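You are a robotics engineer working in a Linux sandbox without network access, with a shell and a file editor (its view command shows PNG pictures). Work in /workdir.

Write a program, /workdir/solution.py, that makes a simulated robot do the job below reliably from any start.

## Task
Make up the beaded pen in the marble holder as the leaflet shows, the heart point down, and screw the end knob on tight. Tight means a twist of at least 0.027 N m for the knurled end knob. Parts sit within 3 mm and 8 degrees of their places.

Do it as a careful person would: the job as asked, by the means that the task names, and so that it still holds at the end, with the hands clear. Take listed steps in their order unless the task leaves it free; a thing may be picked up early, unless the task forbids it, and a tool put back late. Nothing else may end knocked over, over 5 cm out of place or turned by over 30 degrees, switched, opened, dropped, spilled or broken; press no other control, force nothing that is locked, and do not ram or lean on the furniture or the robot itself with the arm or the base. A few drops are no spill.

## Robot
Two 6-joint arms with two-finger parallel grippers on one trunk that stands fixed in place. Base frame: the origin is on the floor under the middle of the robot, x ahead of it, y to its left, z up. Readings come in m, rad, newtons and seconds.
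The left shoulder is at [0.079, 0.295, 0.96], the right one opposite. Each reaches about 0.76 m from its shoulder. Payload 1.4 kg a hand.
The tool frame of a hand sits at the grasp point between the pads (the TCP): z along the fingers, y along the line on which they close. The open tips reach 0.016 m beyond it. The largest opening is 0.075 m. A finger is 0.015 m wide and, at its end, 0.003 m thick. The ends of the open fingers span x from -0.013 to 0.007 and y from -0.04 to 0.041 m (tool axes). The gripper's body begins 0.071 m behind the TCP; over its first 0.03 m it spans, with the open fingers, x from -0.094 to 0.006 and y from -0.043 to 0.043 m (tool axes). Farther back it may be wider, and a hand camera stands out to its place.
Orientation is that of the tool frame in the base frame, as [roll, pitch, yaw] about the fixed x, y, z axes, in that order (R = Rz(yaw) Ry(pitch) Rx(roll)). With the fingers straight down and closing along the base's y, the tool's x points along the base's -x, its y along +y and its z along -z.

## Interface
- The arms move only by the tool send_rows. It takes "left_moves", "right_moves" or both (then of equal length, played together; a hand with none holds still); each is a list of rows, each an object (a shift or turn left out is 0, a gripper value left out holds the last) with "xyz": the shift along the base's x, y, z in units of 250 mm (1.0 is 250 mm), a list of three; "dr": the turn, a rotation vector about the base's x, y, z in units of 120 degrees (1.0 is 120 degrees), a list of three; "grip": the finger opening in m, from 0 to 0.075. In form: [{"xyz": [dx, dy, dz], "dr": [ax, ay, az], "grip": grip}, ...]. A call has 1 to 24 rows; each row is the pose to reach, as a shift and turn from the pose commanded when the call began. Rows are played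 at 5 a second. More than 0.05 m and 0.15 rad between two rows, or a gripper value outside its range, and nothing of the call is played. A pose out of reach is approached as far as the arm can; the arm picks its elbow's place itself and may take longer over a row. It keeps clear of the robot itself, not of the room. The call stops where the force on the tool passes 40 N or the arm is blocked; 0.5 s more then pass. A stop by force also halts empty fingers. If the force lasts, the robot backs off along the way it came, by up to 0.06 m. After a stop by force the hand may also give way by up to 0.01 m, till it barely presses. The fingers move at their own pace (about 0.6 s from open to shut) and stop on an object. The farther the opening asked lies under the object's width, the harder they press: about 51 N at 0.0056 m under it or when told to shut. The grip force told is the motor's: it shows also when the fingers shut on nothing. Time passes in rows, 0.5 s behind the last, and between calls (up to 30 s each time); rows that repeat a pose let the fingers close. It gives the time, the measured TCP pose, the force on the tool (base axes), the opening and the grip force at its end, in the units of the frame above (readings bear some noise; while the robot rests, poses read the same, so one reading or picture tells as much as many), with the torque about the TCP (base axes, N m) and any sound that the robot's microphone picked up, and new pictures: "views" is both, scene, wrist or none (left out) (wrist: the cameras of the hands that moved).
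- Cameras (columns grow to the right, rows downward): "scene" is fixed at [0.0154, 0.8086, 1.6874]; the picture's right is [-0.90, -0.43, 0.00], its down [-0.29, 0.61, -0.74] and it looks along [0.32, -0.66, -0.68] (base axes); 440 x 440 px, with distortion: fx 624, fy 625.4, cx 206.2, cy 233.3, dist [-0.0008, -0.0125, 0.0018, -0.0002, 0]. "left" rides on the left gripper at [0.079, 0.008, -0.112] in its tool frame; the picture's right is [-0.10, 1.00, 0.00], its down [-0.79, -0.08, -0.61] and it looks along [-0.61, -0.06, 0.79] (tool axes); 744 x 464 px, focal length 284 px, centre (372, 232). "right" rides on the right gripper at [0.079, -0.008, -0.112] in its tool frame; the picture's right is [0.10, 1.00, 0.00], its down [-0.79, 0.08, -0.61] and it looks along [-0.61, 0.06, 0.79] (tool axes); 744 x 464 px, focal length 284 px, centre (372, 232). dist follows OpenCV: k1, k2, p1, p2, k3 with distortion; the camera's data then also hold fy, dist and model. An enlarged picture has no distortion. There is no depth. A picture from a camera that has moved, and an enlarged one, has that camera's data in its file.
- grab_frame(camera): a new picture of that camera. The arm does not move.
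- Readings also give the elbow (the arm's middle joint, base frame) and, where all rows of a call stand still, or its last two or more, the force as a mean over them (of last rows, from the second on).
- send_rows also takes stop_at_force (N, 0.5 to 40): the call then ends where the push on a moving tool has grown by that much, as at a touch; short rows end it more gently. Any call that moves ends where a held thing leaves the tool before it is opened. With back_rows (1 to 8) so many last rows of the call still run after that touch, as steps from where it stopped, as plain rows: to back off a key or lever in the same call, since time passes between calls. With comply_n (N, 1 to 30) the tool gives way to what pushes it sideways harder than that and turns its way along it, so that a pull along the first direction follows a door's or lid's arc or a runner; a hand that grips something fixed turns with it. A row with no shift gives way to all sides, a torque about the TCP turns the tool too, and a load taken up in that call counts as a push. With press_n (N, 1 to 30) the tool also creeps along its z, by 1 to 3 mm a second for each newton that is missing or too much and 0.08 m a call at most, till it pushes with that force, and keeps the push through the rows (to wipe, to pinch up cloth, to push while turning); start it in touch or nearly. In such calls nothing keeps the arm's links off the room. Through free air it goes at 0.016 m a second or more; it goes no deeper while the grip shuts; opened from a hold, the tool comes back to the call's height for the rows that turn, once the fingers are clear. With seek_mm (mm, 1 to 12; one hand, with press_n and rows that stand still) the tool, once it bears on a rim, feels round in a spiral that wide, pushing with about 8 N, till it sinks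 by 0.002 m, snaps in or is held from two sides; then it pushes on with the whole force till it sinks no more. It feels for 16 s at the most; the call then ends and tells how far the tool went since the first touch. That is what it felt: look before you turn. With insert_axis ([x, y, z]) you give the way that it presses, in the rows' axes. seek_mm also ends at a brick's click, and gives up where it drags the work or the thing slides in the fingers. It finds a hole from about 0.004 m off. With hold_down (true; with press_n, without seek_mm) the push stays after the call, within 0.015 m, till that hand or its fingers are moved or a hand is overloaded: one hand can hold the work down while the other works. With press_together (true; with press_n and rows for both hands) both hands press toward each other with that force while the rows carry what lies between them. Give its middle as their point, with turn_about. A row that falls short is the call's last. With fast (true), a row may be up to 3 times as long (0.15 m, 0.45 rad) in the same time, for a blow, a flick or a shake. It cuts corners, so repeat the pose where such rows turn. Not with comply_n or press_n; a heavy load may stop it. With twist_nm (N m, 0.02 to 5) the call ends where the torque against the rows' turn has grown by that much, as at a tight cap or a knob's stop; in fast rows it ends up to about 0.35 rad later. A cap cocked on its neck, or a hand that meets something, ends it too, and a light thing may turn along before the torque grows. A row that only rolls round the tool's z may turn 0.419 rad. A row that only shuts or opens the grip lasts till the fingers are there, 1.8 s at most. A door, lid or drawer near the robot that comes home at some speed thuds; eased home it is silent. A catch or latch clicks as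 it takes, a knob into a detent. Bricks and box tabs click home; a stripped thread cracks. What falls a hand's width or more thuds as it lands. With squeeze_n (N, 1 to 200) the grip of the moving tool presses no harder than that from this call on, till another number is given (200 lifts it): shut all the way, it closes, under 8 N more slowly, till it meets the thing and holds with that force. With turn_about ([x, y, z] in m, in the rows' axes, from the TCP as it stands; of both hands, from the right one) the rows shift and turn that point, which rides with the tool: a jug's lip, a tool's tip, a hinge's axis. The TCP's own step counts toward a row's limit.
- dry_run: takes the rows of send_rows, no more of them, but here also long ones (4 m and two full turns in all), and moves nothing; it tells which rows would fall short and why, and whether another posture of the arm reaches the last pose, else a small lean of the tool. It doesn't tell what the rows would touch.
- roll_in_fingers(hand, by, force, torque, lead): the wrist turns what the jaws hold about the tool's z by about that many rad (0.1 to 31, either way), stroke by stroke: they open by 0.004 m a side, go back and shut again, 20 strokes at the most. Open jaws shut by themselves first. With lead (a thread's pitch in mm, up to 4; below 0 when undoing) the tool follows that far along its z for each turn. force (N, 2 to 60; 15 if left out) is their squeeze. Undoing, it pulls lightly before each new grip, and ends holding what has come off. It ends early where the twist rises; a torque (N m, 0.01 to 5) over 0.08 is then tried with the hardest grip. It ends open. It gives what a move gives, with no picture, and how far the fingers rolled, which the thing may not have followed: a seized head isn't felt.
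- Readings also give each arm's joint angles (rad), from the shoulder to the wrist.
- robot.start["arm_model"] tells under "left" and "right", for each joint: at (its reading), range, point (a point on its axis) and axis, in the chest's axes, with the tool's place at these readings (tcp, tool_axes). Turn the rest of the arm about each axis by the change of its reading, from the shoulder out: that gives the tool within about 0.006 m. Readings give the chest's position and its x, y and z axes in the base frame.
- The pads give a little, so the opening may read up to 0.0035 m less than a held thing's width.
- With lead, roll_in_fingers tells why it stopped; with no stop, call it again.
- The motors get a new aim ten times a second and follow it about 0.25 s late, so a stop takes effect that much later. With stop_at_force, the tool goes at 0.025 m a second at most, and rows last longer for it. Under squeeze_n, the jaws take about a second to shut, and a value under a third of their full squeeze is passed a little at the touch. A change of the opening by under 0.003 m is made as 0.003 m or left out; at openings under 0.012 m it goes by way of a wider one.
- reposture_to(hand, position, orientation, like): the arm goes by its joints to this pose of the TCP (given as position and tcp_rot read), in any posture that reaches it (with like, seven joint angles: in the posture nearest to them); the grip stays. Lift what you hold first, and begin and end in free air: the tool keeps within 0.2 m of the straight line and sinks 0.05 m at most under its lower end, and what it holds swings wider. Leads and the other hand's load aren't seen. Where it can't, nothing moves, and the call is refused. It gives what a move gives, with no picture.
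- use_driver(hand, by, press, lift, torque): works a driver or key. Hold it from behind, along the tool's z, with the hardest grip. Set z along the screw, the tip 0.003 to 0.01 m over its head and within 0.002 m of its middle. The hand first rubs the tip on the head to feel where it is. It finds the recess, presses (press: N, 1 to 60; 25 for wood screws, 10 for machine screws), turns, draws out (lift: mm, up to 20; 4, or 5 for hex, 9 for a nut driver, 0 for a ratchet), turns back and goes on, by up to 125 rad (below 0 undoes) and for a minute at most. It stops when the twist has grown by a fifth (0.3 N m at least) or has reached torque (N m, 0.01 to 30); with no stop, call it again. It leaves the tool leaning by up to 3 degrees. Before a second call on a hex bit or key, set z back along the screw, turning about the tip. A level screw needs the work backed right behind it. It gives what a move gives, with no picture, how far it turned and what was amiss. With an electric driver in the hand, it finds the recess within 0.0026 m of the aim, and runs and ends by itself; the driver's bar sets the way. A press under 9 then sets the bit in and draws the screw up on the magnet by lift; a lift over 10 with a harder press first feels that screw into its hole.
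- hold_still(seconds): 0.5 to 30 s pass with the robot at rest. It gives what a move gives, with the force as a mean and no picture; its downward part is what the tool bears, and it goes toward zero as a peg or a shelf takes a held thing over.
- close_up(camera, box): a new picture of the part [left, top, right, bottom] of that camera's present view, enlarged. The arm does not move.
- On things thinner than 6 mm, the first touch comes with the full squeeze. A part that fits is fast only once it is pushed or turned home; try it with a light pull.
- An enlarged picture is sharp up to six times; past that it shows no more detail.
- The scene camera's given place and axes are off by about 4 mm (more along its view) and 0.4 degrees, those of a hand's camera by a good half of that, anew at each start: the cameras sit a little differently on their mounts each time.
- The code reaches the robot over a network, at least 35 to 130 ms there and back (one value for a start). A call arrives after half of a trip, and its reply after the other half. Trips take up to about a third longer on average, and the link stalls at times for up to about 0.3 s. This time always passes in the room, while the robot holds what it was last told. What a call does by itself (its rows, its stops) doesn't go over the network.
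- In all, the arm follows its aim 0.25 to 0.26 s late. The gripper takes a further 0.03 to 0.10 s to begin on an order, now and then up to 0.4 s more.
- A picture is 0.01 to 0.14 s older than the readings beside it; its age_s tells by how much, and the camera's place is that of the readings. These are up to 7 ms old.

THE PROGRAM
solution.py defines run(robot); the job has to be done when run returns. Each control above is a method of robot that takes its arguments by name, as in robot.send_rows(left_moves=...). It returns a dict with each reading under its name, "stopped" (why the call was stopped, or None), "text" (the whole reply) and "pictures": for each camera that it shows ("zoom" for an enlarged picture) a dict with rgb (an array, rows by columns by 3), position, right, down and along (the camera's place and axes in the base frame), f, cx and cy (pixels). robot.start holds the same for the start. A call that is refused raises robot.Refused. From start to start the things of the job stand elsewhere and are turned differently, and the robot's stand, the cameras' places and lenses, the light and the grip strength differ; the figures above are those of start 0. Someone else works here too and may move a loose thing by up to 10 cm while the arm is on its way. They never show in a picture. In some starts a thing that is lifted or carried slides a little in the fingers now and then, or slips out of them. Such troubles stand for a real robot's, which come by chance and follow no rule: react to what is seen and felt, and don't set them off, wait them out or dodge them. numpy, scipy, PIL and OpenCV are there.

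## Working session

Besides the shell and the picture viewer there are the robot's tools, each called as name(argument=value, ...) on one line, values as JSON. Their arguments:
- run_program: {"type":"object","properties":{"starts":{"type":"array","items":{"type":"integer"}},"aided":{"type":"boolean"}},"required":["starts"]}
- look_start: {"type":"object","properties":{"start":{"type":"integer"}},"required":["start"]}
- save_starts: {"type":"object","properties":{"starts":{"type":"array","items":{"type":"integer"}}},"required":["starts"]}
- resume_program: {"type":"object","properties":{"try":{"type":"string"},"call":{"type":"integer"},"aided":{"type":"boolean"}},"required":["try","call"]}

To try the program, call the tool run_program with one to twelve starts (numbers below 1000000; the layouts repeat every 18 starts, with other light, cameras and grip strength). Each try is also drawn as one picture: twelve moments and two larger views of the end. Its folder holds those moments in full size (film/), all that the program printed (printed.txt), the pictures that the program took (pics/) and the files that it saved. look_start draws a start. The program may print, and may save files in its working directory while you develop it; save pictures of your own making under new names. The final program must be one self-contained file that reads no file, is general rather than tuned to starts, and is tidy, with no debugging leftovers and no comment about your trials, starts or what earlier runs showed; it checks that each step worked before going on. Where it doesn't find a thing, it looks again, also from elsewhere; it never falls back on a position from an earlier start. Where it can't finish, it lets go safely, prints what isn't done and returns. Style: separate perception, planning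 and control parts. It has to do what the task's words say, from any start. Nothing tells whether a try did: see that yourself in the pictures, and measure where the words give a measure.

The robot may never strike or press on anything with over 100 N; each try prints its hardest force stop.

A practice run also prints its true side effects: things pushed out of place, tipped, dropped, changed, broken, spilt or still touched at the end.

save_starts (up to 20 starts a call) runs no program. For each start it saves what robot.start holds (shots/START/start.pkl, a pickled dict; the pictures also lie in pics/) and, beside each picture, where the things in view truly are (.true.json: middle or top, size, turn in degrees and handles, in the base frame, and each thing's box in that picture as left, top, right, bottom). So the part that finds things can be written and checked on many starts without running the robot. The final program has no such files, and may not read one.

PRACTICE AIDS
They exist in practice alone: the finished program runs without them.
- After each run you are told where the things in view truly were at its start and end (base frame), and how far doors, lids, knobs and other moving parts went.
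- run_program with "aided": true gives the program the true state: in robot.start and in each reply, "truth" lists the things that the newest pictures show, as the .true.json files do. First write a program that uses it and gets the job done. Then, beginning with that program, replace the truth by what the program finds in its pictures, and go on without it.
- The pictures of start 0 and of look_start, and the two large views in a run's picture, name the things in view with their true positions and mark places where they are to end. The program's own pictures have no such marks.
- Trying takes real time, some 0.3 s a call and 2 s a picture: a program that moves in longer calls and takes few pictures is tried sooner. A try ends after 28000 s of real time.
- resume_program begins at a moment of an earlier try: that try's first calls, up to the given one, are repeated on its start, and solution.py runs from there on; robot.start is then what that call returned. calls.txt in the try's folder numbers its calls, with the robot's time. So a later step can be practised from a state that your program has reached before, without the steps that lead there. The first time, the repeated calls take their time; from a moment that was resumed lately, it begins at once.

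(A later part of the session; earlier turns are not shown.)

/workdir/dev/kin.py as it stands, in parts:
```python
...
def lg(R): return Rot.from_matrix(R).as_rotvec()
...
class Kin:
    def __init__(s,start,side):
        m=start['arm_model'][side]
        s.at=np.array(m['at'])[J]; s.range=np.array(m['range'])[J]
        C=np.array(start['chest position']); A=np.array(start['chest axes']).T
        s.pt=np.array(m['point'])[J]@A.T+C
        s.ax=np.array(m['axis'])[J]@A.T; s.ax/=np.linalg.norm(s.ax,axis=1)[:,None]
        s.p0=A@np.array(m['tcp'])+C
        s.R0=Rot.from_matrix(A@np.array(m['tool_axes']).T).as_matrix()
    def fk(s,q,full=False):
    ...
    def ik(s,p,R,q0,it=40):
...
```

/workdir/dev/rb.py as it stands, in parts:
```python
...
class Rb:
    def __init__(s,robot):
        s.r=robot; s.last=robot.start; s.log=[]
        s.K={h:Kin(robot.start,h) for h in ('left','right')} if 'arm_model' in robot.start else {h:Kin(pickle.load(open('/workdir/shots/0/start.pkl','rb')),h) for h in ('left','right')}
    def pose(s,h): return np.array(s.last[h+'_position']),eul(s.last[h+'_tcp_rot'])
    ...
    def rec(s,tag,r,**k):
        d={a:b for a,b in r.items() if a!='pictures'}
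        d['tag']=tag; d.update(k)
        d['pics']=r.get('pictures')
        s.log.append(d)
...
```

run_program(starts=[27,28,29,30,31,32,33,34,35], aided=true)

```text
start 27: the program ran to its end; ended at 60 s after 23 calls; force stops 0; side effects: none; picture: runs/007_start27/film.png
truly, at the start (base frame, m): marble pen holder middle [0.509, 0.066, 0.762], turned 141.0 degrees; pen barrel middle [0.339, 0.14, 0.761], turned 133.0 degrees; purple bead middle [0.573, 0.068, 0.747], turned -142.0 degrees; gold spacer middle [0.378, 0.031, 0.744], turned -130.0 degrees; heart bead middle [0.492, -0.085, 0.75], turned 64.0 degrees; gold spacer middle [0.389, 0.19, 0.744], turned -96.0 degrees; green bead middle [0.446, -0.004, 0.747], turned 1.0 degrees; knurled end knob middle [0.657, -0.009, 0.748], turned 171.0 degrees; pen rest middle [0.32, 0.161, 0.75], turned -47.0 degrees; leaflet middle [0.625, 0.23, 0.883], turned -45.0 degrees; bead board middle [0.598, -0.053, 0.748], turned -45.0 degrees
truly, at the end (base frame, m): marble pen holder middle [0.509, 0.066, 0.762], turned 141.0 degrees; pen barrel middle [0.339, 0.14, 0.761], turned 133.0 degrees; purple bead middle [0.573, 0.068, 0.747], turned -142.0 degrees; gold spacer middle [0.378, 0.031, 0.744], turned -130.0 degrees; heart bead middle [0.492, -0.085, 0.75], turned 64.0 degrees; gold spacer middle [0.389, 0.19, 0.744], turned -96.0 degrees; green bead middle [0.446, -0.004, 0.747], turned 1.0 degrees; knurled end knob middle [0.657, -0.009, 0.748], turned 171.0 degrees; pen rest middle [0.32, 0.161, 0.75], turned -47.0 degrees; leaflet middle [0.625, 0.23, 0.883], turned -45.0 degrees

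start 28: the program ran to its end; ended at 62 s after 23 calls; force stops 0; side effects: none; picture: runs/007_start28/film.png
truly, at the start (base frame, m): marble pen holder middle [0.32, 0.159, 0.762], turned -162.0 degrees; pen barrel middle [0.43, 0.23, 0.761], turned 113.0 degrees; purple bead middle [0.551, -0.088, 0.747], turned -9.0 degrees; gold spacer middle [0.338, -0.189, 0.744], turned 173.0 degrees; heart bead middle [0.529, -0.02, 0.75], turned -63.0 degrees; gold spacer middle [0.518, 0.125, 0.744], turned 61.0 degrees; green bead middle [0.429, 0.098, 0.747], turned 115.0 degrees; knurled end knob middle [0.517, -0.214, 0.748], turned 79.0 degrees; pen rest middle [0.419, 0.257, 0.75], turned -67.0 degrees; bead board middle [0.435, -0.11, 0.748], turned -90.0 degrees; washi dispenser middle [0.438, -0.27, 0.78], turned -90.0 degrees; leaflet middle [0.654, 0.04, 0.883], turned -90.0 degrees
truly, at the end (base frame, m): marble pen holder middle [0.32, 0.159, 0.762], turned -162.0 degrees; pen barrel middle [0.43, 0.23, 0.761], turned 113.0 degrees; purple bead middle [0.551, -0.088, 0.747], turned -9.0 degrees; gold spacer middle [0.338, -0.189, 0.744], turned 173.0 degrees; heart bead middle [0.529, -0.02, 0.75], turned -63.0 degrees; gold spacer middle [0.518, 0.125, 0.744], turned 61.0 degrees; green bead middle [0.429, 0.098, 0.747], turned 115.0 degrees; knurled end knob middle [0.517, -0.214, 0.748], turned 79.0 degrees; purple washi roll middle [0.404, -0.572, 0.767], turned 0.0 degrees; pen rest middle [0.419, 0.257, 0.75], turned -67.0 degrees; washi dispenser middle [0.438, -0.27, 0.78], turned -90.0 degrees; roll rest middle [0.405, -0.6, 0.745], turned -90.0 degrees; green washi roll middle [0.404, -0.627, 0.767], turned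 0.0 degrees; roll rest middle [0.495, -0.6, 0.745], turned -90.0 degrees; leaflet middle [0.654, -0.4, 0.883], turned -90.0 degrees; bead board middle [0.435, -0.11, 0.748], turned -90.0 degrees

start 29: the program ran to its end; ended at 61 s after 23 calls; force stops 0; side effects: none; picture: runs/007_start29/film.png
truly, at the start (base frame, m): marble pen holder middle [0.543, -0.018, 0.762], turned 121.0 degrees; pen barrel middle [0.509, 0.14, 0.761], turned 61.0 degrees; purple bead middle [0.46, -0.103, 0.757], turned -21.0 degrees; gold spacer middle [0.439, 0.144, 0.744], turned 14.0 degrees; heart bead middle [0.413, 0.035, 0.75], turned -108.0 degrees; gold spacer middle [0.51, -0.185, 0.754], turned -74.0 degrees; green bead middle [0.402, 0.122, 0.747], turned -85.0 degrees; knurled end knob middle [0.401, -0.142, 0.748], turned -70.0 degrees; bead board middle [0.485, -0.16, 0.748], turned -90.0 degrees; pen rest middle [0.523, 0.166, 0.75], turned -119.0 degrees; washi dispenser middle [0.487, -0.32, 0.78], turned -90.0 degrees; leaflet middle [0.702, 0.001, 0.883], turned -91.0 degrees
truly, at the end (base frame, m): marble pen holder middle [0.543, -0.018, 0.762], turned 121.0 degrees; pen barrel middle [0.509, 0.14, 0.761], turned 61.0 degrees; purple bead middle [0.46, -0.103, 0.757], turned -21.0 degrees; gold spacer middle [0.439, 0.144, 0.744], turned 14.0 degrees; heart bead middle [0.413, 0.035, 0.75], turned -108.0 degrees; gold spacer middle [0.51, -0.185, 0.754], turned -74.0 degrees; green bead middle [0.402, 0.122, 0.747], turned -85.0 degrees; knurled end knob middle [0.401, -0.142, 0.748], turned -70.0 degrees; washi dispenser middle [0.487, -0.32, 0.78], turned -90.0 degrees; purple washi roll middle [0.454, -0.623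, 0.767], turned 0.0 degrees; roll rest middle [0.455, -0.65, 0.745], turned -90.0 degrees; green washi roll middle [0.454, -0.678, 0.767], turned 0.0 degrees; bead board middle [0.485, -0.16, 0.748], turned -90.0 degrees; pen rest middle [0.523, 0.166, 0.75], turned -119.0 degrees

start 30: the program ran to its end; ended at 62 s after 23 calls; force stops 0; side effects: none; picture: runs/007_start30/film.png
truly, at the start (base frame, m): marble pen holder middle [0.447, 0.194, 0.762], turned 103.0 degrees; pen barrel middle [0.565, 0.227, 0.761], turned 118.0 degrees; purple bead middle [0.631, 0.075, 0.747], turned 87.0 degrees; gold spacer middle [0.579, 0.054, 0.744], turned -99.0 degrees; heart bead middle [0.541, 0.029, 0.75], turned 155.0 degrees; gold spacer middle [0.452, -0.057, 0.744], turned -113.0 degrees; green bead middle [0.494, 0.038, 0.747], turned 72.0 degrees; knurled end knob middle [0.535, 0.104, 0.748], turned 32.0 degrees; pen rest middle [0.551, 0.253, 0.75], turned -62.0 degrees; bead board middle [0.535, -0.11, 0.748], turned -90.0 degrees; washi dispenser middle [0.538, -0.27, 0.78], turned -90.0 degrees; leaflet middle [0.736, 0.055, 0.883], turned -88.0 degrees
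truly, at the end (base frame, m): marble pen holder middle [0.447, 0.194, 0.762], turned 103.0 degrees; pen barrel middle [0.565, 0.227, 0.761], turned 118.0 degrees; purple bead middle [0.631, 0.075, 0.747], turned 87.0 degrees; gold spacer middle [0.579, 0.054, 0.744], turned -99.0 degrees; heart bead middle [0.541, 0.029, 0.75], turned 155.0 degrees; gold spacer middle [0.452, -0.057, 0.744], turned -113.0 degrees; green bead middle [0.494, 0.038, 0.747], turned 72.0 degrees; knurled end knob middle [0.535, 0.104, 0.748], turned 32.0 degrees; purple washi roll middle [0.504, -0.572, 0.767], turned 0.0 degrees; washi dispenser middle [0.538, -0.27, 0.78], turned -90.0 degrees; roll rest middle [0.505, -0.6, 0.745], turned -90.0 degrees; green washi roll middle [0.504, -0.627, 0.767], turned 0.0 degrees; pen rest middle [0.551, 0.253, 0.75], turned -62.0 degrees

start 31: the program ran to its end; ended at 60 s after 23 calls; force stops 0; side effects: none; picture: runs/007_start31/film.png
truly, at the start (base frame, m): marble pen holder middle [0.512, 0.149, 0.762], turned -93.0 degrees; pen barrel middle [0.374, 0.141, 0.761], turned 89.0 degrees; purple bead middle [0.483, 0.047, 0.747], turned -9.0 degrees; gold spacer middle [0.421, 0.18, 0.744], turned 112.0 degrees; heart bead middle [0.467, -0.049, 0.75], turned -77.0 degrees; gold spacer middle [0.478, 0.001, 0.744], turned 142.0 degrees; green bead middle [0.37, -0.064, 0.747], turned 51.0 degrees; knurled end knob middle [0.35, 0.031, 0.748], turned -6.0 degrees; pen rest middle [0.375, 0.17, 0.75], turned -91.0 degrees; bead board middle [0.435, -0.16, 0.748], turned -90.0 degrees; washi dispenser middle [0.437, -0.32, 0.78], turned -90.0 degrees; leaflet middle [0.654, -0.01, 0.883], turned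 -90.0 degrees
truly, at the end (base frame, m): marble pen holder middle [0.512, 0.149, 0.762], turned -93.0 degrees; pen barrel middle [0.374, 0.141, 0.761], turned 89.0 degrees; purple bead middle [0.483, 0.047, 0.747], turned -9.0 degrees; gold spacer middle [0.421, 0.18, 0.744], turned 112.0 degrees; heart bead middle [0.467, -0.049, 0.75], turned -77.0 degrees; gold spacer middle [0.478, 0.001, 0.744], turned 142.0 degrees; green bead middle [0.37, -0.064, 0.747], turned 51.0 degrees; knurled end knob middle [0.35, 0.031, 0.748], turned -6.0 degrees; washi dispenser middle [0.437, -0.32, 0.78], turned -90.0 degrees; purple washi roll middle [0.404, -0.623, 0.767], turned 0.0 degrees; pen rest middle [0.375, 0.17, 0.75], turned -91.0 degrees; roll rest middle [0.405, -0.65, 0.745], turned -90.0 degrees; bead board middle [0.435, -0.16, 0.748], turned -90.0 degrees; green washi roll middle [0.404, -0.678, 0.767], turned 0.0 degrees; pink washi roll middle [0.494, -0.623, 0.767], turned 0.0 degrees; leaflet middle [0.653, -0.45, 0.883], turned -90.0 degrees

start 32: the program ran to its end; ended at 62 s after 23 calls; force stops 0; side effects: none; picture: runs/007_start32/film.png
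truly, at the start (base frame, m): marble pen holder middle [0.418, 0.195, 0.762], turned 114.0 degrees; pen barrel middle [0.512, 0.34, 0.761], turned 88.0 degrees; purple bead middle [0.556, -0.022, 0.747], turned -31.0 degrees; gold spacer middle [0.445, 0.318, 0.744], turned 98.0 degrees; heart bead middle [0.538, 0.218, 0.75], turned -3.0 degrees; gold spacer middle [0.539, 0.173, 0.744], turned -80.0 degrees; green bead middle [0.499, 0.206, 0.747], turned -156.0 degrees; knurled end knob middle [0.383, -0.074, 0.748], turned 58.0 degrees; pen rest middle [0.514, 0.369, 0.75], turned -92.0 degrees; bead board middle [0.496, 0.03, 0.748], turned -103.0 degrees; washi dispenser middle [0.487, -0.12, 0.78], turned -90.0 degrees; leaflet middle [0.668, 0.223, 0.883], turned -96.0 degrees
truly, at the end (base frame, m): marble pen holder middle [0.418, 0.195, 0.762], turned 114.0 degrees; pen barrel middle [0.512, 0.34, 0.761], turned 88.0 degrees; purple bead middle [0.556, -0.022, 0.747], turned -31.0 degrees; gold spacer middle [0.445, 0.318, 0.744], turned 98.0 degrees; heart bead middle [0.538, 0.218, 0.75], turned -3.0 degrees; gold spacer middle [0.539, 0.173, 0.744], turned -80.0 degrees; green bead middle [0.499, 0.206, 0.747], turned -156.0 degrees; knurled end knob middle [0.383, -0.074, 0.748], turned 58.0 degrees; purple washi roll middle [0.454, -0.423, 0.767], turned 0.0 degrees; green washi roll middle [0.454, -0.478, 0.767], turned 0.0 degrees; roll rest middle [0.455, -0.45, 0.745], turned -90.0 degrees; pen rest middle [0.514, 0.369, 0.75], turned -92.0 degrees; pink washi roll middle [0.544, -0.423, 0.767], turned 0.0 degrees; wooden spindle middle [0.499, -0.569, 0.76], turned 0.0 degrees; roll rest middle [0.545, -0.45, 0.745], turned -90.0 degrees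; spindle rest middle [0.5, -0.575, 0.745], turned -90.0 degrees

start 33: the program ran to its end; ended at 61 s after 23 calls; force stops 0; side effects: none; picture: runs/007_start33/film.png
truly, at the start (base frame, m): marble pen holder middle [0.567, 0.21, 0.762], turned -169.0 degrees; pen barrel middle [0.444, 0.171, 0.761], turned 84.0 degrees; purple bead middle [0.512, 0.04, 0.747], turned 115.0 degrees; gold spacer middle [0.542, 0.094, 0.744], turned -59.0 degrees; heart bead middle [0.505, 0.089, 0.75], turned -43.0 degrees; gold spacer middle [0.414, 0.02, 0.744], turned -153.0 degrees; green bead middle [0.389, -0.239, 0.747], turned 32.0 degrees; knurled end knob middle [0.372, -0.136, 0.748], turned 126.0 degrees; pen rest middle [0.447, 0.2, 0.75], turned -96.0 degrees; bead board middle [0.485, -0.11, 0.748], turned -90.0 degrees; washi dispenser middle [0.487, -0.27, 0.78], turned -90.0 degrees; leaflet middle [0.704, 0.04, 0.883], turned -90.0 degrees
truly, at the end (base frame, m): marble pen holder middle [0.567, 0.21, 0.762], turned -169.0 degrees; pen barrel middle [0.444, 0.171, 0.761], turned 84.0 degrees; purple bead middle [0.512, 0.04, 0.747], turned 115.0 degrees; gold spacer middle [0.542, 0.094, 0.744], turned -59.0 degrees; heart bead middle [0.505, 0.089, 0.75], turned -43.0 degrees; gold spacer middle [0.414, 0.02, 0.744], turned -153.0 degrees; knurled end knob middle [0.372, -0.136, 0.748], turned 126.0 degrees; purple washi roll middle [0.454, -0.573, 0.767], turned 0.0 degrees; washi dispenser middle [0.487, -0.27, 0.78], turned -90.0 degrees; roll rest middle [0.455, -0.6, 0.745], turned -90.0 degrees; pen rest middle [0.447, 0.2, 0.75], turned -96.0 degrees; green washi roll middle [0.454, -0.628, 0.767], turned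 0.0 degrees; roll rest middle [0.545, -0.6, 0.745], turned -90.0 degrees; bead board middle [0.485, -0.11, 0.748], turned -90.0 degrees

start 34: the program ran to its end; ended at 61 s after 23 calls; force stops 0; side effects: none; picture: runs/007_start34/film.png
truly, at the start (base frame, m): marble pen holder middle [0.544, 0.094, 0.762], turned 91.0 degrees; pen barrel middle [0.441, 0.283, 0.761], turned 117.0 degrees; purple bead middle [0.468, 0.049, 0.747], turned -52.0 degrees; gold spacer middle [0.404, 0.147, 0.744], turned -67.0 degrees; heart bead middle [0.571, -0.091, 0.75], turned 40.0 degrees; gold spacer middle [0.563, 0.163, 0.744], turned 150.0 degrees; green bead middle [0.401, -0.095, 0.747], turned 157.0 degrees; knurled end knob middle [0.593, 0.028, 0.748], turned 98.0 degrees; pen rest middle [0.428, 0.309, 0.75], turned -63.0 degrees; bead board middle [0.485, -0.06, 0.748], turned -90.0 degrees; washi dispenser middle [0.487, -0.22, 0.78], turned -90.0 degrees; leaflet middle [0.698, 0.102, 0.883], turned -89.0 degrees
truly, at the end (base frame, m): marble pen holder middle [0.544, 0.094, 0.762], turned 91.0 degrees; pen barrel middle [0.441, 0.283, 0.761], turned 117.0 degrees; purple bead middle [0.468, 0.049, 0.747], turned -52.0 degrees; gold spacer middle [0.404, 0.147, 0.744], turned -67.0 degrees; heart bead middle [0.571, -0.091, 0.75], turned 40.0 degrees; gold spacer middle [0.563, 0.163, 0.744], turned 150.0 degrees; green bead middle [0.401, -0.095, 0.747], turned 157.0 degrees; knurled end knob middle [0.593, 0.028, 0.748], turned 98.0 degrees; pen rest middle [0.428, 0.309, 0.75], turned -63.0 degrees; green washi roll middle [0.454, -0.578, 0.767], turned 0.0 degrees; roll rest middle [0.455, -0.55, 0.745],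 turned -90.0 degrees; washi dispenser middle [0.487, -0.22, 0.78], turned -90.0 degrees; pink washi roll middle [0.544, -0.523, 0.767], turned 0.0 degrees; roll rest middle [0.545, -0.55, 0.745], turned -90.0 degrees; wooden spindle middle [0.499, -0.669, 0.76], turned 0.0 degrees

start 35: the program ran to its end; ended at 60 s after 23 calls; force stops 0; side effects: none; picture: runs/007_start35/film.png
truly, at the start (base frame, m): marble pen holder middle [0.303, 0.189, 0.762], turned -5.0 degrees; pen barrel middle [0.394, 0.198, 0.761], turned 79.0 degrees; purple bead middle [0.471, 0.081, 0.747], turned -162.0 degrees; gold spacer middle [0.383, -0.009, 0.744], turned 177.0 degrees; heart bead middle [0.296, 0.1, 0.75], turned 163.0 degrees; gold spacer middle [0.474, 0.043, 0.744], turned 79.0 degrees; green bead middle [0.369, 0.036, 0.747], turned -107.0 degrees; knurled end knob middle [0.312, -0.04, 0.748], turned -97.0 degrees; bead board middle [0.385, -0.11, 0.748], turned -90.0 degrees; pen rest middle [0.4, 0.226, 0.75], turned -101.0 degrees; washi dispenser middle [0.387, -0.27, 0.78], turned -90.0 degrees; leaflet middle [0.604, 0.04, 0.883], turned -90.0 degrees
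truly, at the end (base frame, m): marble pen holder middle [0.303, 0.189, 0.762], turned -5.0 degrees; pen barrel middle [0.394, 0.198, 0.761], turned 79.0 degrees; purple bead middle [0.471, 0.081, 0.747], turned -162.0 degrees; gold spacer middle [0.383, -0.009, 0.744], turned 177.0 degrees; heart bead middle [0.296, 0.1, 0.75], turned 163.0 degrees; gold spacer middle [0.474, 0.043, 0.744], turned 79.0 degrees; green bead middle [0.369, 0.036, 0.747], turned -107.0 degrees; knurled end knob middle [0.312, -0.04, 0.748], turned -97.0 degrees; purple washi roll middle [0.354, -0.573, 0.767], turned 0.0 degrees; washi dispenser middle [0.387, -0.27, 0.78], turned -90.0 degrees; roll rest middle [0.355, -0.6, 0.745], turned -90.0 degrees; green washi roll middle [0.354, -0.628, 0.767], turned 0.0 degrees; pen rest middle [0.4, 0.226, 0.75], turned -101.0 degrees; pink washi roll middle [0.444, -0.573, 0.767], turned 0.0 degrees; roll rest middle [0.445, -0.6, 0.745], turned -90.0 degrees; leaflet middle [0.603, -0.4, 0.883], turned -90.0 degrees
```

```bash
cd /workdir
cat > dev/t2.py <<'E'
import pickle,sys,glob
sys.path.insert(0,'/workdir/dev')
from kin import *
np.set_printoptions(precision=2,suppress=True,linewidth=170)
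for run in ['runs/006_start18','runs/006_start22','runs/007_start30']:
  L=pickle.load(open(run+'/log.pkl','rb'));st=L[0]
  for h in ['left','right']:
    K=Kin(st,h);P=st['pics'][h]
    cR=lambda P:Rot.from_matrix(np.array([P['right'],P['down'],P['along']]).T).as_matrix()
    t=K.R0.T@(P['position']-K.p0);Rm=K.R0.T@cR(P)
    print(h,t*1000,lg(Rm)*1000,P['f'],P['cx'],P['cy'],P.get('dist'),P['rgb'].shape)
    o=[]
    for d in L[1:]:
        if d.get('hand')==h and d['pics'] and h in d['pics']:
            P=d['pics'][h];R=cR(P)@Rm.T;q0=np.array(d[h+'_joint angles'])[J]
            q,e=K.ik(P['position']-R@t,R,q0);o.append((q-q0)*1000)
    print(np.mean(o,0),np.std(o,0))
E
python3 dev/t2.py
```

```text
left [  79.45    7.61 -112.55] [-495.49 -547.17 1601.55] 284.3 372.0 232.0 None (464, 744, 3)
[ 0.45  0.62 -1.17  0.38  0.2   1.12] [0.82 0.75 1.4  0.85 0.65 0.88]
right [  78.9    -6.86 -111.63] [-532.76 -483.4  1415.48] 284.3 372.0 232.0 None (464, 744, 3)
[ 0.03  1.   -1.17  0.06 -0.52 -0.11] [1.35 1.41 1.73 1.52 0.75 1.05]
left [  79.06    7.56 -112.5 ] [-498.17 -547.32 1601.9 ] 284.3 372.0 232.0 None (464, 744, 3)
[-0.17  0.3   0.13 -0.39  0.19 -0.25] [0.75 1.29 1.45 1.   0.48 0.7 ]
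right [  79.97   -6.24 -111.7 ] [-535.54 -483.42 1416.09] 284.3 372.0 232.0 None (464, 744, 3)
[ 0.61  0.81 -0.96  0.21  0.42  0.18] [1.02 2.17 3.76 1.58 0.71 0.98]
left [  79.95    7.69 -112.62] [-496.78 -547.87 1600.98] 284.3 372.0 232.0 None (464, 744, 3)
[ 0.56  0.71 -1.37  0.81  0.52  0.44] [1.48 1.15 1.44 1.3  0.78 1.27]
right [  77.92   -8.37 -111.67] [-533.75 -484.25 1414.84] 284.3 372.0 232.0 None (464, 744, 3)
[-0.54 -0.7   3.24 -1.99 -0.47 -0.84] [1.87 2.2  2.91 1.37 0.67 1.88]
```

```bash
cd /workdir; mkdir -p src; cat > src/10_geometry.py <<'E'
# =============================================================================
# Geometry
# =============================================================================

UP = np.array([0.0, 0.0, 1.0])
MOVING_JOINTS = [0, 1, 3, 4, 5, 6]      # the readings list a seventh joint that is fixed


def unit(v):
    v = np.asarray(v, float)
    return v / np.maximum(np.linalg.norm(v, axis=-1, keepdims=True), 1e-12)


def norm(v):
    return np.linalg.norm(v, axis=-1)


def rot(vector):
    """Rotation matrix (or matrices) of a rotation vector."""
    return Rotation.from_rotvec(vector).as_matrix()


def rotvec(matrix):
    return Rotation.from_matrix(matrix).as_rotvec()


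def wrap(angle, period=2 * np.pi):
    return (angle + period / 2) % period - period / 2


def heading(v):
    return np.arctan2(v[..., 1], v[..., 0])


def level(angle):
    """Horizontal unit vector with that heading."""
    return np.stack([np.cos(angle), np.sin(angle), np.zeros_like(angle)], axis=-1)


def angle_between(a, b):
    return np.arccos(np.clip(np.sum(unit(a) * unit(b), axis=-1), -1, 1))


def turn_onto(a, b):
    """The smallest rotation that takes direction a to direction b."""
    axis = np.cross(a, b)
    if norm(axis) < 1e-9:
        axis = frame_around(a)[:, 0]
    return rot(unit(axis) * angle_between(a, b))


def frame_around(axis):
    """A right-handed frame whose third column is the axis."""
    z = unit(axis)
    x = unit(np.cross([0.0, 1.0, 0.0] if abs(z[1]) < 0.9 else [1.0, 0.0, 0.0], z))
    return np.column_stack([x, np.cross(z, x), z])


def tool_rotation(yaw, tilt, side=0.0):
    """Fingers down with the camera behind, then tipped forward by tilt and headed along yaw.

    side leans the hand about its forward direction, so that the jaws no longer close level.
    """
    return rot(yaw * UP) @ rot([side, 0, 0]) @ rot([0, -tilt, 0]) @ np.diag([-1.0, 1.0, -1.0])


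def nearest_point(origins, directions):
    """The point that lies closest to all the given rays."""
    across = np.eye(3) - directions[:, :, None] * directions[:, None, :]
    return np.linalg.solve(across.sum(0) + 1e-12 * np.eye(3), np.einsum("nij,nj->i", across, origins))


class Chain:
    """Kinematics of one arm; every method takes a batch of joint vectors."""

    def __init__(self, start, side):
        model = start["arm_model"][side]
        origin, axes = np.array(start["chest position"]), np.array(start["chest axes"])
        self.rest = np.array(model["at"])[MOVING_JOINTS]
        self.limits = np.array(model["range"])[MOVING_JOINTS]
        self.points = np.array(model["point"])[MOVING_JOINTS] @ axes + origin
        self.axes = unit(np.array(model["axis"])[MOVING_JOINTS] @ axes)
        self.tcp = np.array(model["tcp"]) @ axes + origin
        self.tool = rot(rotvec((np.array(model["tool_axes"]) @ axes).T))
        self.cross = np.cross(np.eye(3), self.axes[:, None, :])

    def forward(self, q):
        """TCP, tool rotation, joint points and joint axes."""
        turn = (np.asarray(q) - self.rest)[..., None, None]
        turns = np.eye(3) + np.sin(turn) * self.cross + (1 - np.cos(turn)) * (self.cross @ self.cross)
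        R = np.broadcast_to(np.eye(3), turn.shape[:-3] + (3, 3))
        shift = np.zeros(turn.shape[:-3] + (3,))
        points, axes = [], []
        for j in range(6):
            points.append(R @ self.points[j] + shift)
            axes.append(R @ self.axes[j])
            R = R @ turns[..., j, :, :]
            shift = points[-1] - R @ self.points[j]
        return R @ self.tcp + shift, R @ self.tool, np.stack(points, -2), np.stack(axes, -2)

    def pose(self, q):
        return self.forward(q)[:2]

    def jacobian(self, q):
        """TCP, tool rotation, and how the joints shift and turn the tool."""
        p, R, points, axes = self.forward(q)
        columns = np.concatenate([np.cross(axes, p[..., None, :] - points), axes], -1)
        return p, R, np.swapaxes(columns, -1, -2)

    def inverse(self, p, R, seed=None):
        """Joints for tool poses with the elbow up, and whether each pose is reached."""
        p = np.asarray(p, float)
        if seed is None:
            seed = np.zeros(p.shape[:-1] + (6,)) + [0.0, 0.5, 1.5, 0.7, np.pi / 2, 0.0]
            swing = heading(p - self.points[0]) - heading(self.points[3] - self.points[0])
            seed[..., 0] = self.rest[0] + swing * self.axes[0, 2]
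        q = np.array(np.broadcast_to(seed, p.shape[:-1] + (6,)))
        for _ in range(30):
            at, turned, jacobian = self.jacobian(q)
            error = np.concatenate([p - at, 0.3 * rotvec(R @ np.swapaxes(turned, -1, -2))], -1)
            if np.abs(error).max() < 1e-6:
                break
            jacobian[..., 3:, :] *= 0.3
            transposed = np.swapaxes(jacobian, -1, -2)
            damping = (1e-8 + 0.02 * np.sum(error ** 2, -1))[..., None, None] * np.eye(6)
            step = np.linalg.solve(transposed @ jacobian + damping, transposed @ error[..., None])[..., 0]
            step /= np.maximum(1.0, np.abs(step).max(-1, keepdims=True) / 0.5)
            q = np.clip(q + step, self.limits[:, 0] - 0.2, self.limits[:, 1] + 0.2)
        return q, norm(error) < 1e-4
E
cat > src/20_calib.py <<'E'
# =============================================================================
# Perception: cameras and self-calibration
# =============================================================================


class ArmModel:
    """Where an arm and its camera truly are, given the joint readings."""

    def __init__(self, start, side):
        self.side = side
        self.chain = Chain(start, side)
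        picture = start["pictures"][side]
        axes = rot(rotvec(np.array([picture["right"], picture["down"], picture["along"]]).T))
        self.mount_place = self.chain.tool.T @ (picture["position"] - self.chain.tcp)
        self.mount_axes = self.chain.tool.T @ axes
        self.lens = (picture["f"], np.array([picture["cx"], picture["cy"]]))
        self.picture_size = np.array(picture["rgb"].shape[1::-1])
        self.offsets = np.zeros(6)

    def pose(self, joints):
        return self.chain.pose(joints + self.offsets)

    def joints_for(self, p, R, seed=None):
        """Readings at which the tool truly has this pose, and whether they can be reached."""
        q, reached = self.chain.inverse(p, R, None if seed is None else seed + self.offsets)
        q = q - self.offsets
        limits = self.chain.limits
        return q, reached & np.all((q > limits[:, 0] + 0.03) & (q < limits[:, 1] - 0.03), -1)

    def camera(self, p, R):
        return p + R @ self.mount_place, R @ self.mount_axes


class View:
    """A picture of a hand camera. Pixel centres lie at half-integer coordinates."""

    def __init__(self, model, joints, opening, picture=None):
        self.model, self.joints, self.opening = model, np.array(joints), opening
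        if picture is None:
            self.rgb, (self.f, self.centre), self.size = None, model.lens, model.picture_size
        else:
            self.rgb, self.f = picture["rgb"], picture["f"]
            self.centre = np.array([picture["cx"], picture["cy"]])
            self.size = np.array(self.rgb.shape[1::-1])
        self.update()

    def update(self):
        self.tcp, self.tool = self.model.pose(self.joints)
        self.place, self.axes = self.model.camera(self.tcp, self.tool)

    def depth(self, points):
        return (np.asarray(points) - self.place) @ self.axes[:, 2]

    def project(self, points):
        local = (np.asarray(points) - self.place) @ self.axes
        return local[..., :2] / np.maximum(local[..., 2:], 1e-3) * self.f + self.centre

    def ray(self, pixels):
        flat = (np.asarray(pixels) - self.centre) / self.f
        return unit(np.concatenate([flat, np.ones_like(flat[..., :1])], -1) @ self.axes.T)

    def at_height(self, pixels, z):
        rays = self.ray(pixels)
        return self.place + rays * (z - self.place[2]) / np.minimum(rays[..., 2:], -1e-3)

    def inside(self, pixels, margin=0):
        return np.all((pixels >= margin) & (pixels < self.size - margin), -1)

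    def sample(self, image, pixels):
        """Interpolated values of an image at an array (rows by columns) of pixel coordinates."""
        grid = (np.asarray(pixels) - 0.5).astype(np.float32)
        return cv2.remap(image, grid, None, cv2.INTER_LINEAR, borderMode=cv2.BORDER_REPLICATE)


def match_features(views):
    """Pixel pairs that show the same point, as (first view, second view, pixels, pixels)."""
    sift, matcher = cv2.SIFT_create(nfeatures=1200, contrastThreshold=0.02), cv2.BFMatcher()
    found = []
    for view in views:
        points, descriptors = sift.detectAndCompute(cv2.cvtColor(view.rgb, cv2.COLOR_RGB2GRAY), None)
        found.append((np.array([k.pt for k in points]) + 0.25, descriptors))
    matches = []
    for i, j in itertools.combinations(range(len(views)), 2):
        if min(len(found[i][0]), len(found[j][0])) < 12:
            continue
        pairs = [a for a, b in matcher.knnMatch(found[i][1], found[j][1], k=2) if a.distance < 0.72 * b.distance]
        first = found[i][0][[m.queryIdx for m in pairs]]
        second = found[j][0][[m.trainIdx for m in pairs]]
        moved = norm(first - second) > 6                # the gripper stands still in its own camera
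        first, second = first[moved], second[moved]
        if len(first) < 12:
            continue
        flat = [(px - v.centre) / v.f for px, v in ((first, views[i]), (second, views[j]))]
        _, inliers = cv2.findEssentialMat(*flat, np.eye(3), cv2.RANSAC, 0.999, 1.5 / views[i].f)
        if inliers is not None and inliers.sum() >= 10:
            keep = inliers.ravel() > 0
            matches.append((i, j, first[keep], second[keep]))
    return matches


def view_twists(view):
    """World twists (shift, turn) of a camera for a change of each joint and of its mount."""
    _, R, points, axes = view.model.chain.forward(view.joints + view.model.offsets)
    joints = np.hstack([np.cross(points, axes), axes])
    shifts = np.hstack([R.T, np.zeros((3, 3))])
    turns = np.hstack([np.cross(view.place, R.T), R.T])
    return np.vstack([joints, shifts, turns]).T


def calibrate(models, views, matches):
    """Fit each arm's joint offsets and camera mount so that matched rays meet.

    Each view also gets a small joint error of its own. Returns the median miss in pixels.
    """
    arm_spread = np.r_[[0.07] * 6, [0.002] * 3, [0.004] * 3]
    spread = np.r_[np.tile(arm_spread, len(models)), np.full(6 * len(views), 0.0013)]
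    own = 12 * len(models)
    columns = [np.r_[12 * models.index(v.model) + np.arange(12), own + 6 * i + np.arange(6)]
               for i, v in enumerate(views)]
    mounts = [(m.mount_place, m.mount_axes) for m in models]
    readings = [v.joints for v in views]
    x = np.zeros(len(spread))
    for scale in (30, 20, 12, 8, 5, 3, 2, 1.5, 1, 0.7, 0.5, 0.5, 0.4, 0.4, 0.4, 0.4):
        twists = [np.hstack([t, t[:, :6]]) for t in map(view_twists, views)]
        normal, gradient, misses = np.diag(spread ** -2.0), x / spread ** 2, []
        for i, j, first, second in matches:
            a, b = views[i], views[j]
            d1, d2, base = a.ray(first), b.ray(second), b.place - a.place
            m1, m2 = np.cross(a.place, d1), np.cross(b.place, d2)
            to_pixels = a.f / np.sqrt(norm(np.cross(base, d1)) ** 2 + norm(np.cross(base, d2)) ** 2 + 1e-4)
            miss = np.sum(d1 * m2 + d2 * m1, 1) * to_pixels
            slope = np.hstack([np.cross(d1, d2), np.cross(d1, m2) + np.cross(m1, d2)]) * to_pixels[:, None]
            weight = 1 / (1 + (miss / scale) ** 2) / max(scale, 1.0) ** 2
            spreadout = np.zeros((6, len(x)))
            spreadout[:, columns[i]] += twists[i]
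            spreadout[:, columns[j]] -= twists[j]
            normal += spreadout.T @ (slope.T @ (slope * weight[:, None])) @ spreadout
            gradient += spreadout.T @ (slope.T @ (miss * weight))
            misses.append(np.abs(miss))
        x -= np.linalg.solve(normal, gradient)
        for k, (model, (place, axes)) in enumerate(zip(models, mounts)):
            model.offsets, shift, turn = np.split(x[12 * k:12 * k + 12].copy(), [6, 9])
            model.mount_place, model.mount_axes = place + shift, rot(turn) @ axes
        for i, view in enumerate(views):
            view.joints = readings[i] + x[own + 6 * i:own + 6 * i + 6]
            view.update()
    return float(np.median(np.concatenate(misses)))


def triangulate_features(views, matches):
    """The places of those matched features whose rays meet at a useful angle."""
    cloud = [np.zeros((0, 3))]
    for i, j, first, second in matches:
        a, b = views[i], views[j]
        d1, d2, base = a.ray(first), b.ray(second), b.place - a.place
        across = np.cross(d1, d2)
        sine = np.maximum(norm(across), 1e-6)
        along = np.sum(np.cross(base, d2) * across, 1) / sine ** 2
        good = (sine > 0.15) & (np.abs(across @ base) / sine < 0.001) & (along > 0.1)
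        cloud.append(a.place + d1[good] * along[good, None])
    return np.vstack(cloud)
E
cat > src/00_head.py <<'E'
"""Make up the beaded pen in the marble holder."""

import itertools
from dataclasses import dataclass, field

import cv2
import numpy as np
from scipy import ndimage
from scipy.spatial.transform import Rotation
E
cat > build.sh <<'E'
#!/bin/bash
cd /workdir
python3 - "$@" <<'P'
import glob,sys
parts=[open(f).read().strip('\n') for f in sorted(glob.glob('src/*.py'))]
open('dev/lib.py','w').write('\n\n\n'.join(parts)+'\n')
P
E
chmod +x build.sh; ./build.sh
cat > dev/data.py <<'E'
import pickle,glob,sys,os,time
sys.path.insert(0,'/workdir/dev')
from lib import *
np.set_printoptions(precision=2,suppress=True,linewidth=170)
def load(k):
    run=glob.glob(f'/workdir/runs/00[67]_start{k+18}')[0]
    L=pickle.load(open(run+'/log.pkl','rb'));st=L[0];st['pictures']=st['pics']
    truth={}
    for d in L:
        for t in d.get('truth',[]): truth.setdefault((t['name'],tuple(np.round(np.array(t['centre'])/0.004))) ,t)
    T=[]
    for t in truth.values():
        if not any(u['name']==t['name'] and norm(np.array(u['centre'])-t['centre'])<0.01 for u in T): T.append(t)
    M={h:ArmModel(st,h) for h in('left','right')}
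    V={tag:[View(M[d['hand']],np.array(d[d['hand']+'_joint angles'])[MOVING_JOINTS],0.075,d['pics'][d['hand']]) for d in L if d['tag']==tag] for tag in('pose','val')}
    return M,V['pose'],V['val'],T
def cal(k):
    f=f'/workdir/cache/cal{k}.pkl'
    if os.path.exists(f): return pickle.load(open(f,'rb'))
    M,V,W,T=load(k);m=match_features(V);calibrate(list(M.values()),V,m)
    for v in W: v.update()
    out=(M,V,W,T,triangulate_features(V,m));os.makedirs('/workdir/cache',exist_ok=True);pickle.dump(out,open(f,'wb'));return out
E
cat > dev/t3.py <<'E'
from data import *
def blob(v,n,c):
    hsv=cv2.cvtColor(v.rgb,cv2.COLOR_RGB2HSV).astype(int);h,s=hsv[...,0],hsv[...,1]
    m={'green bead':(h>45)&(h<90)&(s>60),'purple bead':(h>120)&(h<160)&(s>50)}[n]
    m=ndimage.binary_fill_holes(m).astype(np.uint8)
    nn,lab,stt,cen=cv2.connectedComponentsWithStats(m);uv=v.project(c)
    if not v.inside(uv,20): return
    A=np.pi*(0.008*v.f/v.depth(c))**2
    o=[k for k in range(1,nn) if stt[k,4]>0.75*A and np.linalg.norm(cen[k]+.5-uv)<12]
    if len(o)==1: return v.at_height(cen[o[0]]+.5,c[2])-c
for k in range(18):
    t0=time.time();M,V,W,T=load(k);m=match_features(V);t1=time.time()
    M0=[M[h].mount_place.copy() for h in M]
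    r=calibrate(list(M.values()),V,m)
    print(k,'n',sum(len(x[2]) for x in m),'miss %.2f'%r,'t %.1f %.1f'%(t1-t0,time.time()-t1),*[np.degrees(M[h].offsets).round(1) for h in M],*[((M[h].mount_place-a)*1000).round(1) for h,a in zip(M,M0)])
    o=[]
    for v in W:
        v.update()
        for t in T:
            if t['name'] in('green bead','purple bead'):
                e=blob(v,t['name'],np.array(t['centre']))
                if e is not None: o.append(v.model.side[0]+str((e[:2]*1000).round(1)))
    print('     ',*o)
E
cd dev; python3 t3.py
```

```text
Still running in the background as job /tmp/bash_jobs.1000/655094936ae4 (pid 1550).
```

```bash
cat /tmp/bash_jobs.1000/655094936ae4/stdout /tmp/bash_jobs.1000/655094936ae4/stderr; top -bn1 | head -12
```

```text
top - 14:01:06 up 35 min,  0 users,  load average: 1.70, 1.18, 0.73
Tasks: 84 total, 2 running, 82 sleep, 0 d-sleep, 0 stopped, 0 zombie
%Cpu(s): 50.0 us,  0.0 sy,  0.0 ni, 47.6 id,  2.4 wa,  0.0 hi,  0.0 si,  0.0 st 
MiB Mem :   3984.7 total,   2996.0 free,    457.5 used,    754.7 buff/cache     
MiB Swap:      0.0 total,      0.0 free,      0.0 used.   3527.2 avail Mem 

  PID USER      PR  NI    VIRT    RES    SHR S  %CPU  %MEM     TIME+ COMMAND
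 1562 agent     20   0  622560 176676  51736 R  98.4   4.3  11:22.47 python3.13
    1 root      10 -10   62332  11500   9132 S   4.9   0.3   0:14.57 process_a+
    2 root      20   0       0      0      0 S   0.0   0.0   0:00.01 kthreadd
    3 root      20   0       0      0      0 S   0.0   0.0   0:00.00 pool_work+
    4 root       0 -20       0      0      0 I   0.0   0.0   0:00.00 kworker/R+
```

```bash
kill -- -$(cat /tmp/bash_jobs.1000/655094936ae4/pid); cd /workdir/dev; cat > t4.py <<'E'
from data import *
import cProfile,pstats
M,V,W,T=load(1)
cProfile.run('m=match_features(V)','/tmp/p');pstats.Stats('/tmp/p').sort_stats('tottime').print_stats(4)
cProfile.run('print(calibrate(list(M.values()),V,m))','/tmp/p');pstats.Stats('/tmp/p').sort_stats('tottime').print_stats(4)
E
timeout 300 python3 -u t4.py | grep -v '^$'
```

```text
Thu Dec 24 14:06:12 2026    /tmp/p
         2950 function calls in 51.946 seconds
   Ordered by: internal time
   List reduced from 27 to 4 due to restriction <4>
   ncalls  tottime  percall  cumtime  percall filename:lineno(function)
      120   43.797    0.365   43.797    0.365 {findEssentialMat}
      120    5.066    0.042    5.066    0.042 {method 'knnMatch' of 'cv2.DescriptorMatcher' objects}
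       16    2.954    0.185    2.954    0.185 {method 'detectAndCompute' of 'cv2.Feature2D' objects}
        1    0.084    0.084   51.945   51.945 /workdir/dev/lib.py:217(match_features)
0.23602383682153238
Thu Dec 24 14:06:14 2026    /tmp/p
         1326122 function calls in 2.493 seconds
   Ordered by: internal time
   List reduced from 134 to 4 due to restriction <4>
   ncalls  tottime  percall  cumtime  percall filename:lineno(function)
        1    0.377    0.377    2.493    2.493 /workdir/dev/lib.py:252(calibrate)
```

```bash
cd /workdir; python3 - <<'E'
s=open('src/20_calib.py').read()
a=s.index('def match_features');b=s.index('def view_twists')
s=s[:a]+'''def match_features(views):
    """Pixel pairs that show the same point, as (first view, second view, pixels, pixels)."""
    sift = cv2.SIFT_create(nfeatures=1200, contrastThreshold=0.02)
    found = []
    for view in views:
        points, descriptors = sift.detectAndCompute(cv2.cvtColor(view.rgb, cv2.COLOR_RGB2GRAY), None)
        found.append((np.array([k.pt for k in points]) + 0.25, descriptors))
    matches = []
    for i, j in itertools.combinations(range(len(views)), 2):
        if min(len(found[i][0]), len(found[j][0])) < 12:
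            continue
        ours, theirs = found[i][1], found[j][1]
        distances = np.sum(ours ** 2, 1)[:, None] + np.sum(theirs ** 2, 1) - 2 * ours @ theirs.T
        best_two = np.partition(distances, 1, axis=1)[:, :2]
        first, second = found[i][0], found[j][0][distances.argmin(1)]
        moved = norm(first - second) > 6                # the gripper stands still in its own camera
        keep = moved & (best_two[:, 0] < 0.5 * best_two[:, 1])
        if keep.sum() < 15:
            continue
        first, second = first[keep], second[keep]
        _, inliers = cv2.findFundamentalMat(first, second, cv2.FM_RANSAC, 1.5, 0.99, 300)
        if inliers is not None and inliers.sum() >= 14:
            keep = inliers.ravel() > 0
            matches.append((i, j, first[keep], second[keep]))
    return matches


'''+s[b:]
open('src/20_calib.py','w').write(s)
E
./build.sh; cd dev; timeout 560 python3 -u t3.py
```

```text
0 n 2591 miss 0.25 t 9.1 0.9 [-0.3  0.6  0.8 -1.2  1.4 -0.5] [ 0.7  1.1 -0.1 -2.3  0.4  0.7] [-0.3  0.3 -2.8] [ 2.1 -1.5 -2. ]
      r[-2.2  2.7]
1 n 3371 miss 0.22 t 9.7 1.2 [ 3.1  0.3  0.2 -3.8  2.6 -3.3] [-1.7  0.9  0.1  2.4  1.8  0.8] [1.  1.2 2.1] [ 1.3  1.7 -2.8]
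     
2 n 2915 miss 0.21 t 9.9 1.3 [-2.6  0.6  2.1  3.3 -0.1  0.3] [ 2.9  0.9  0.3 -1.3  0.  -2.6] [ 0.3 -1.1 -1.7] [ 1.4 -0.7 -2.9]
     
3 n 1639 miss 0.29 t 9.7 0.9 [ 1.9  0.7  0.1 -1.5  0.6 -2.1] [-1.7  0.8  0.8  2.5 -0.1  2.1] [-1.9 -2.3 -3.3] [ 0.8 -0.3 -0.8]
     
4 n 2079 miss 0.24 t 8.1 0.9 [ 1.3  0.4 -0.9 -1.9  1.1  1.8] [-1.2  0.5 -0.4  0.1 -0.3  2.1] [ 0.4  0.4 -0.5] [-4.2 -0.1 -0.7]
      l[ 8.  -8.2] l[ 9.  -7.5]
5 n 1869 miss 0.28 t 9.0 1.0 [ 1.9  0.5  0.1 -3.6 -0.5  2.1] [-2.2  1.1 -0.2  2.9 -0.5  1. ] [-3.7 -1.6 -0.6] [-0.5  0.5 -0.6]
     
6 n 1988 miss 0.27 t 10.2 1.1 [ 2.4  0.3  0.8 -0.9  2.5 -6.5] [-0.7  0.7  0.9  3.1  1.6  0.6] [ 5.  -1.7 -0.5] [ 2.9 -0.  -2.9]
     
7 n 3745 miss 0.21 t 9.7 1.4 [-3.4  1.1 -1.2  1.7 -0.8  0.1] [ 2.4  0.6 -0.8 -5.7 -0.7  1.2] [-2.1  0.   0.5] [-0.6  1.8 -1.8]
     
8 n 1173 miss 0.30 t 7.1 0.7 [-1.   0.9  0.3  2.1  1.5  0.5] [ 1.6  0.8 -0.4 -1.7 -0.7  1.8] [-0.4 -0.2  2. ] [ 2.  -1.8 -2.9]
     
9 n 1969 miss 0.20 t 8.5 0.8 [ 0.4  1.3 -0.1 -0.1  0.6  0.8] [-1.3  0.6  0.8  0.2 -2.8 -1. ] [ 0.5 -0.9 -3. ] [ 0.3 -2.1 -1.5]
      l[-6.2  2.9] l[-7.5  6.5] r[-15.4 -17.9] r[-8.8 -8.8]
10 n 2383 miss 0.23 t 9.7 1.0 [-3.1  0.9  0.3  2.9 -0.9 -3.2] [ 3.1  0.8 -0.9 -3.2  0.4  0. ] [-1.9 -0.4  2.3] [-1.5  0.3 -1.6]
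     
11 n 2809 miss 0.23 t 10.1 1.3 [-0.8  1.2  0.2 -0.2 -2.6 -1.4] [-0.3  1.3 -0.2  0.8 -0.1 -1. ] [-1.1  0.8  0.1] [ 0.6  1.6 -3.8]
      l[-6.2  5. ] l[-6.5  7.6] l[-5.4  1.2] r[-3.5 -9.3] r[-7.  -5.7]
12 n 2088 miss 0.27 t 9.3 1.1 [-0.8  1.   0.5  0.7  0.1 -0.8] [ 1.1  1.3 -0.4 -0.5  1.2  2.7] [-2.2 -0.1  2.2] [-2.6  0.5 -1. ]
      r[-17.6  -3. ] r[-8.1 -0.6] r[-7.8 -2.8]
13 n 2293 miss 0.24 t 9.6 1.1 [-0.4  1.2  0.  -1.  -1.4  1.7] [-0.   1.3 -0.  -0.8  1.2  1.7] [-0.2 -1.7  1.2] [-1.1  0.8 -4.2]
      l[-7.3  6.3] r[ -3.6 -10. ] r[ -4.2 -14.8]
14 n 1720 miss 0.43 t 10.1 1.0 [-0.2  1.   0.6  1.5  0.8  5.6] [ 0.1  1.  -0.1  1.4 -0.  -2. ] [-3.1 -1.7  3.5] [-1.7  0.4 -1.7]
      r[-14.9 -15. ] r[-15.  -16.2]
15 n 2301 miss 0.28 t 11.3 1.2 [ 0.8  0.1  0.2 -2.1 -0.9  1.3] [-1.9  0.8  0.4  0.8 -1.4 -2.3] [-2.9 -2.2  0.9] [ 1.9  0.  -1. ]
      l[-2.1 -3.8] l[-0.6 -8.1]
16 n 2103 miss 0.28 t 11.0 1.2 [-0.1  0.9  0.6 -0.7  0.4 -0.1] [ 0.6  1.6 -0.1 -0.4  1.4  0.4] [-2.8 -2.1  0.5] [ 1.9  1.9 -1.6]
      l[-7.3  7.5] r[-7.4 -6.8] r[ -7.1 -11.1] r[-4.4 -3.3]
17 n 1646 miss 0.36 t 9.5 0.8 [-3.2  0.6  2.9  3.2 -2.   1.7] [ 2.4  1.3  0.2 -0.5 -0.1  3.1] [0.4 0.2 1.5] [-3.3 -0.2 -3.2]
     
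```

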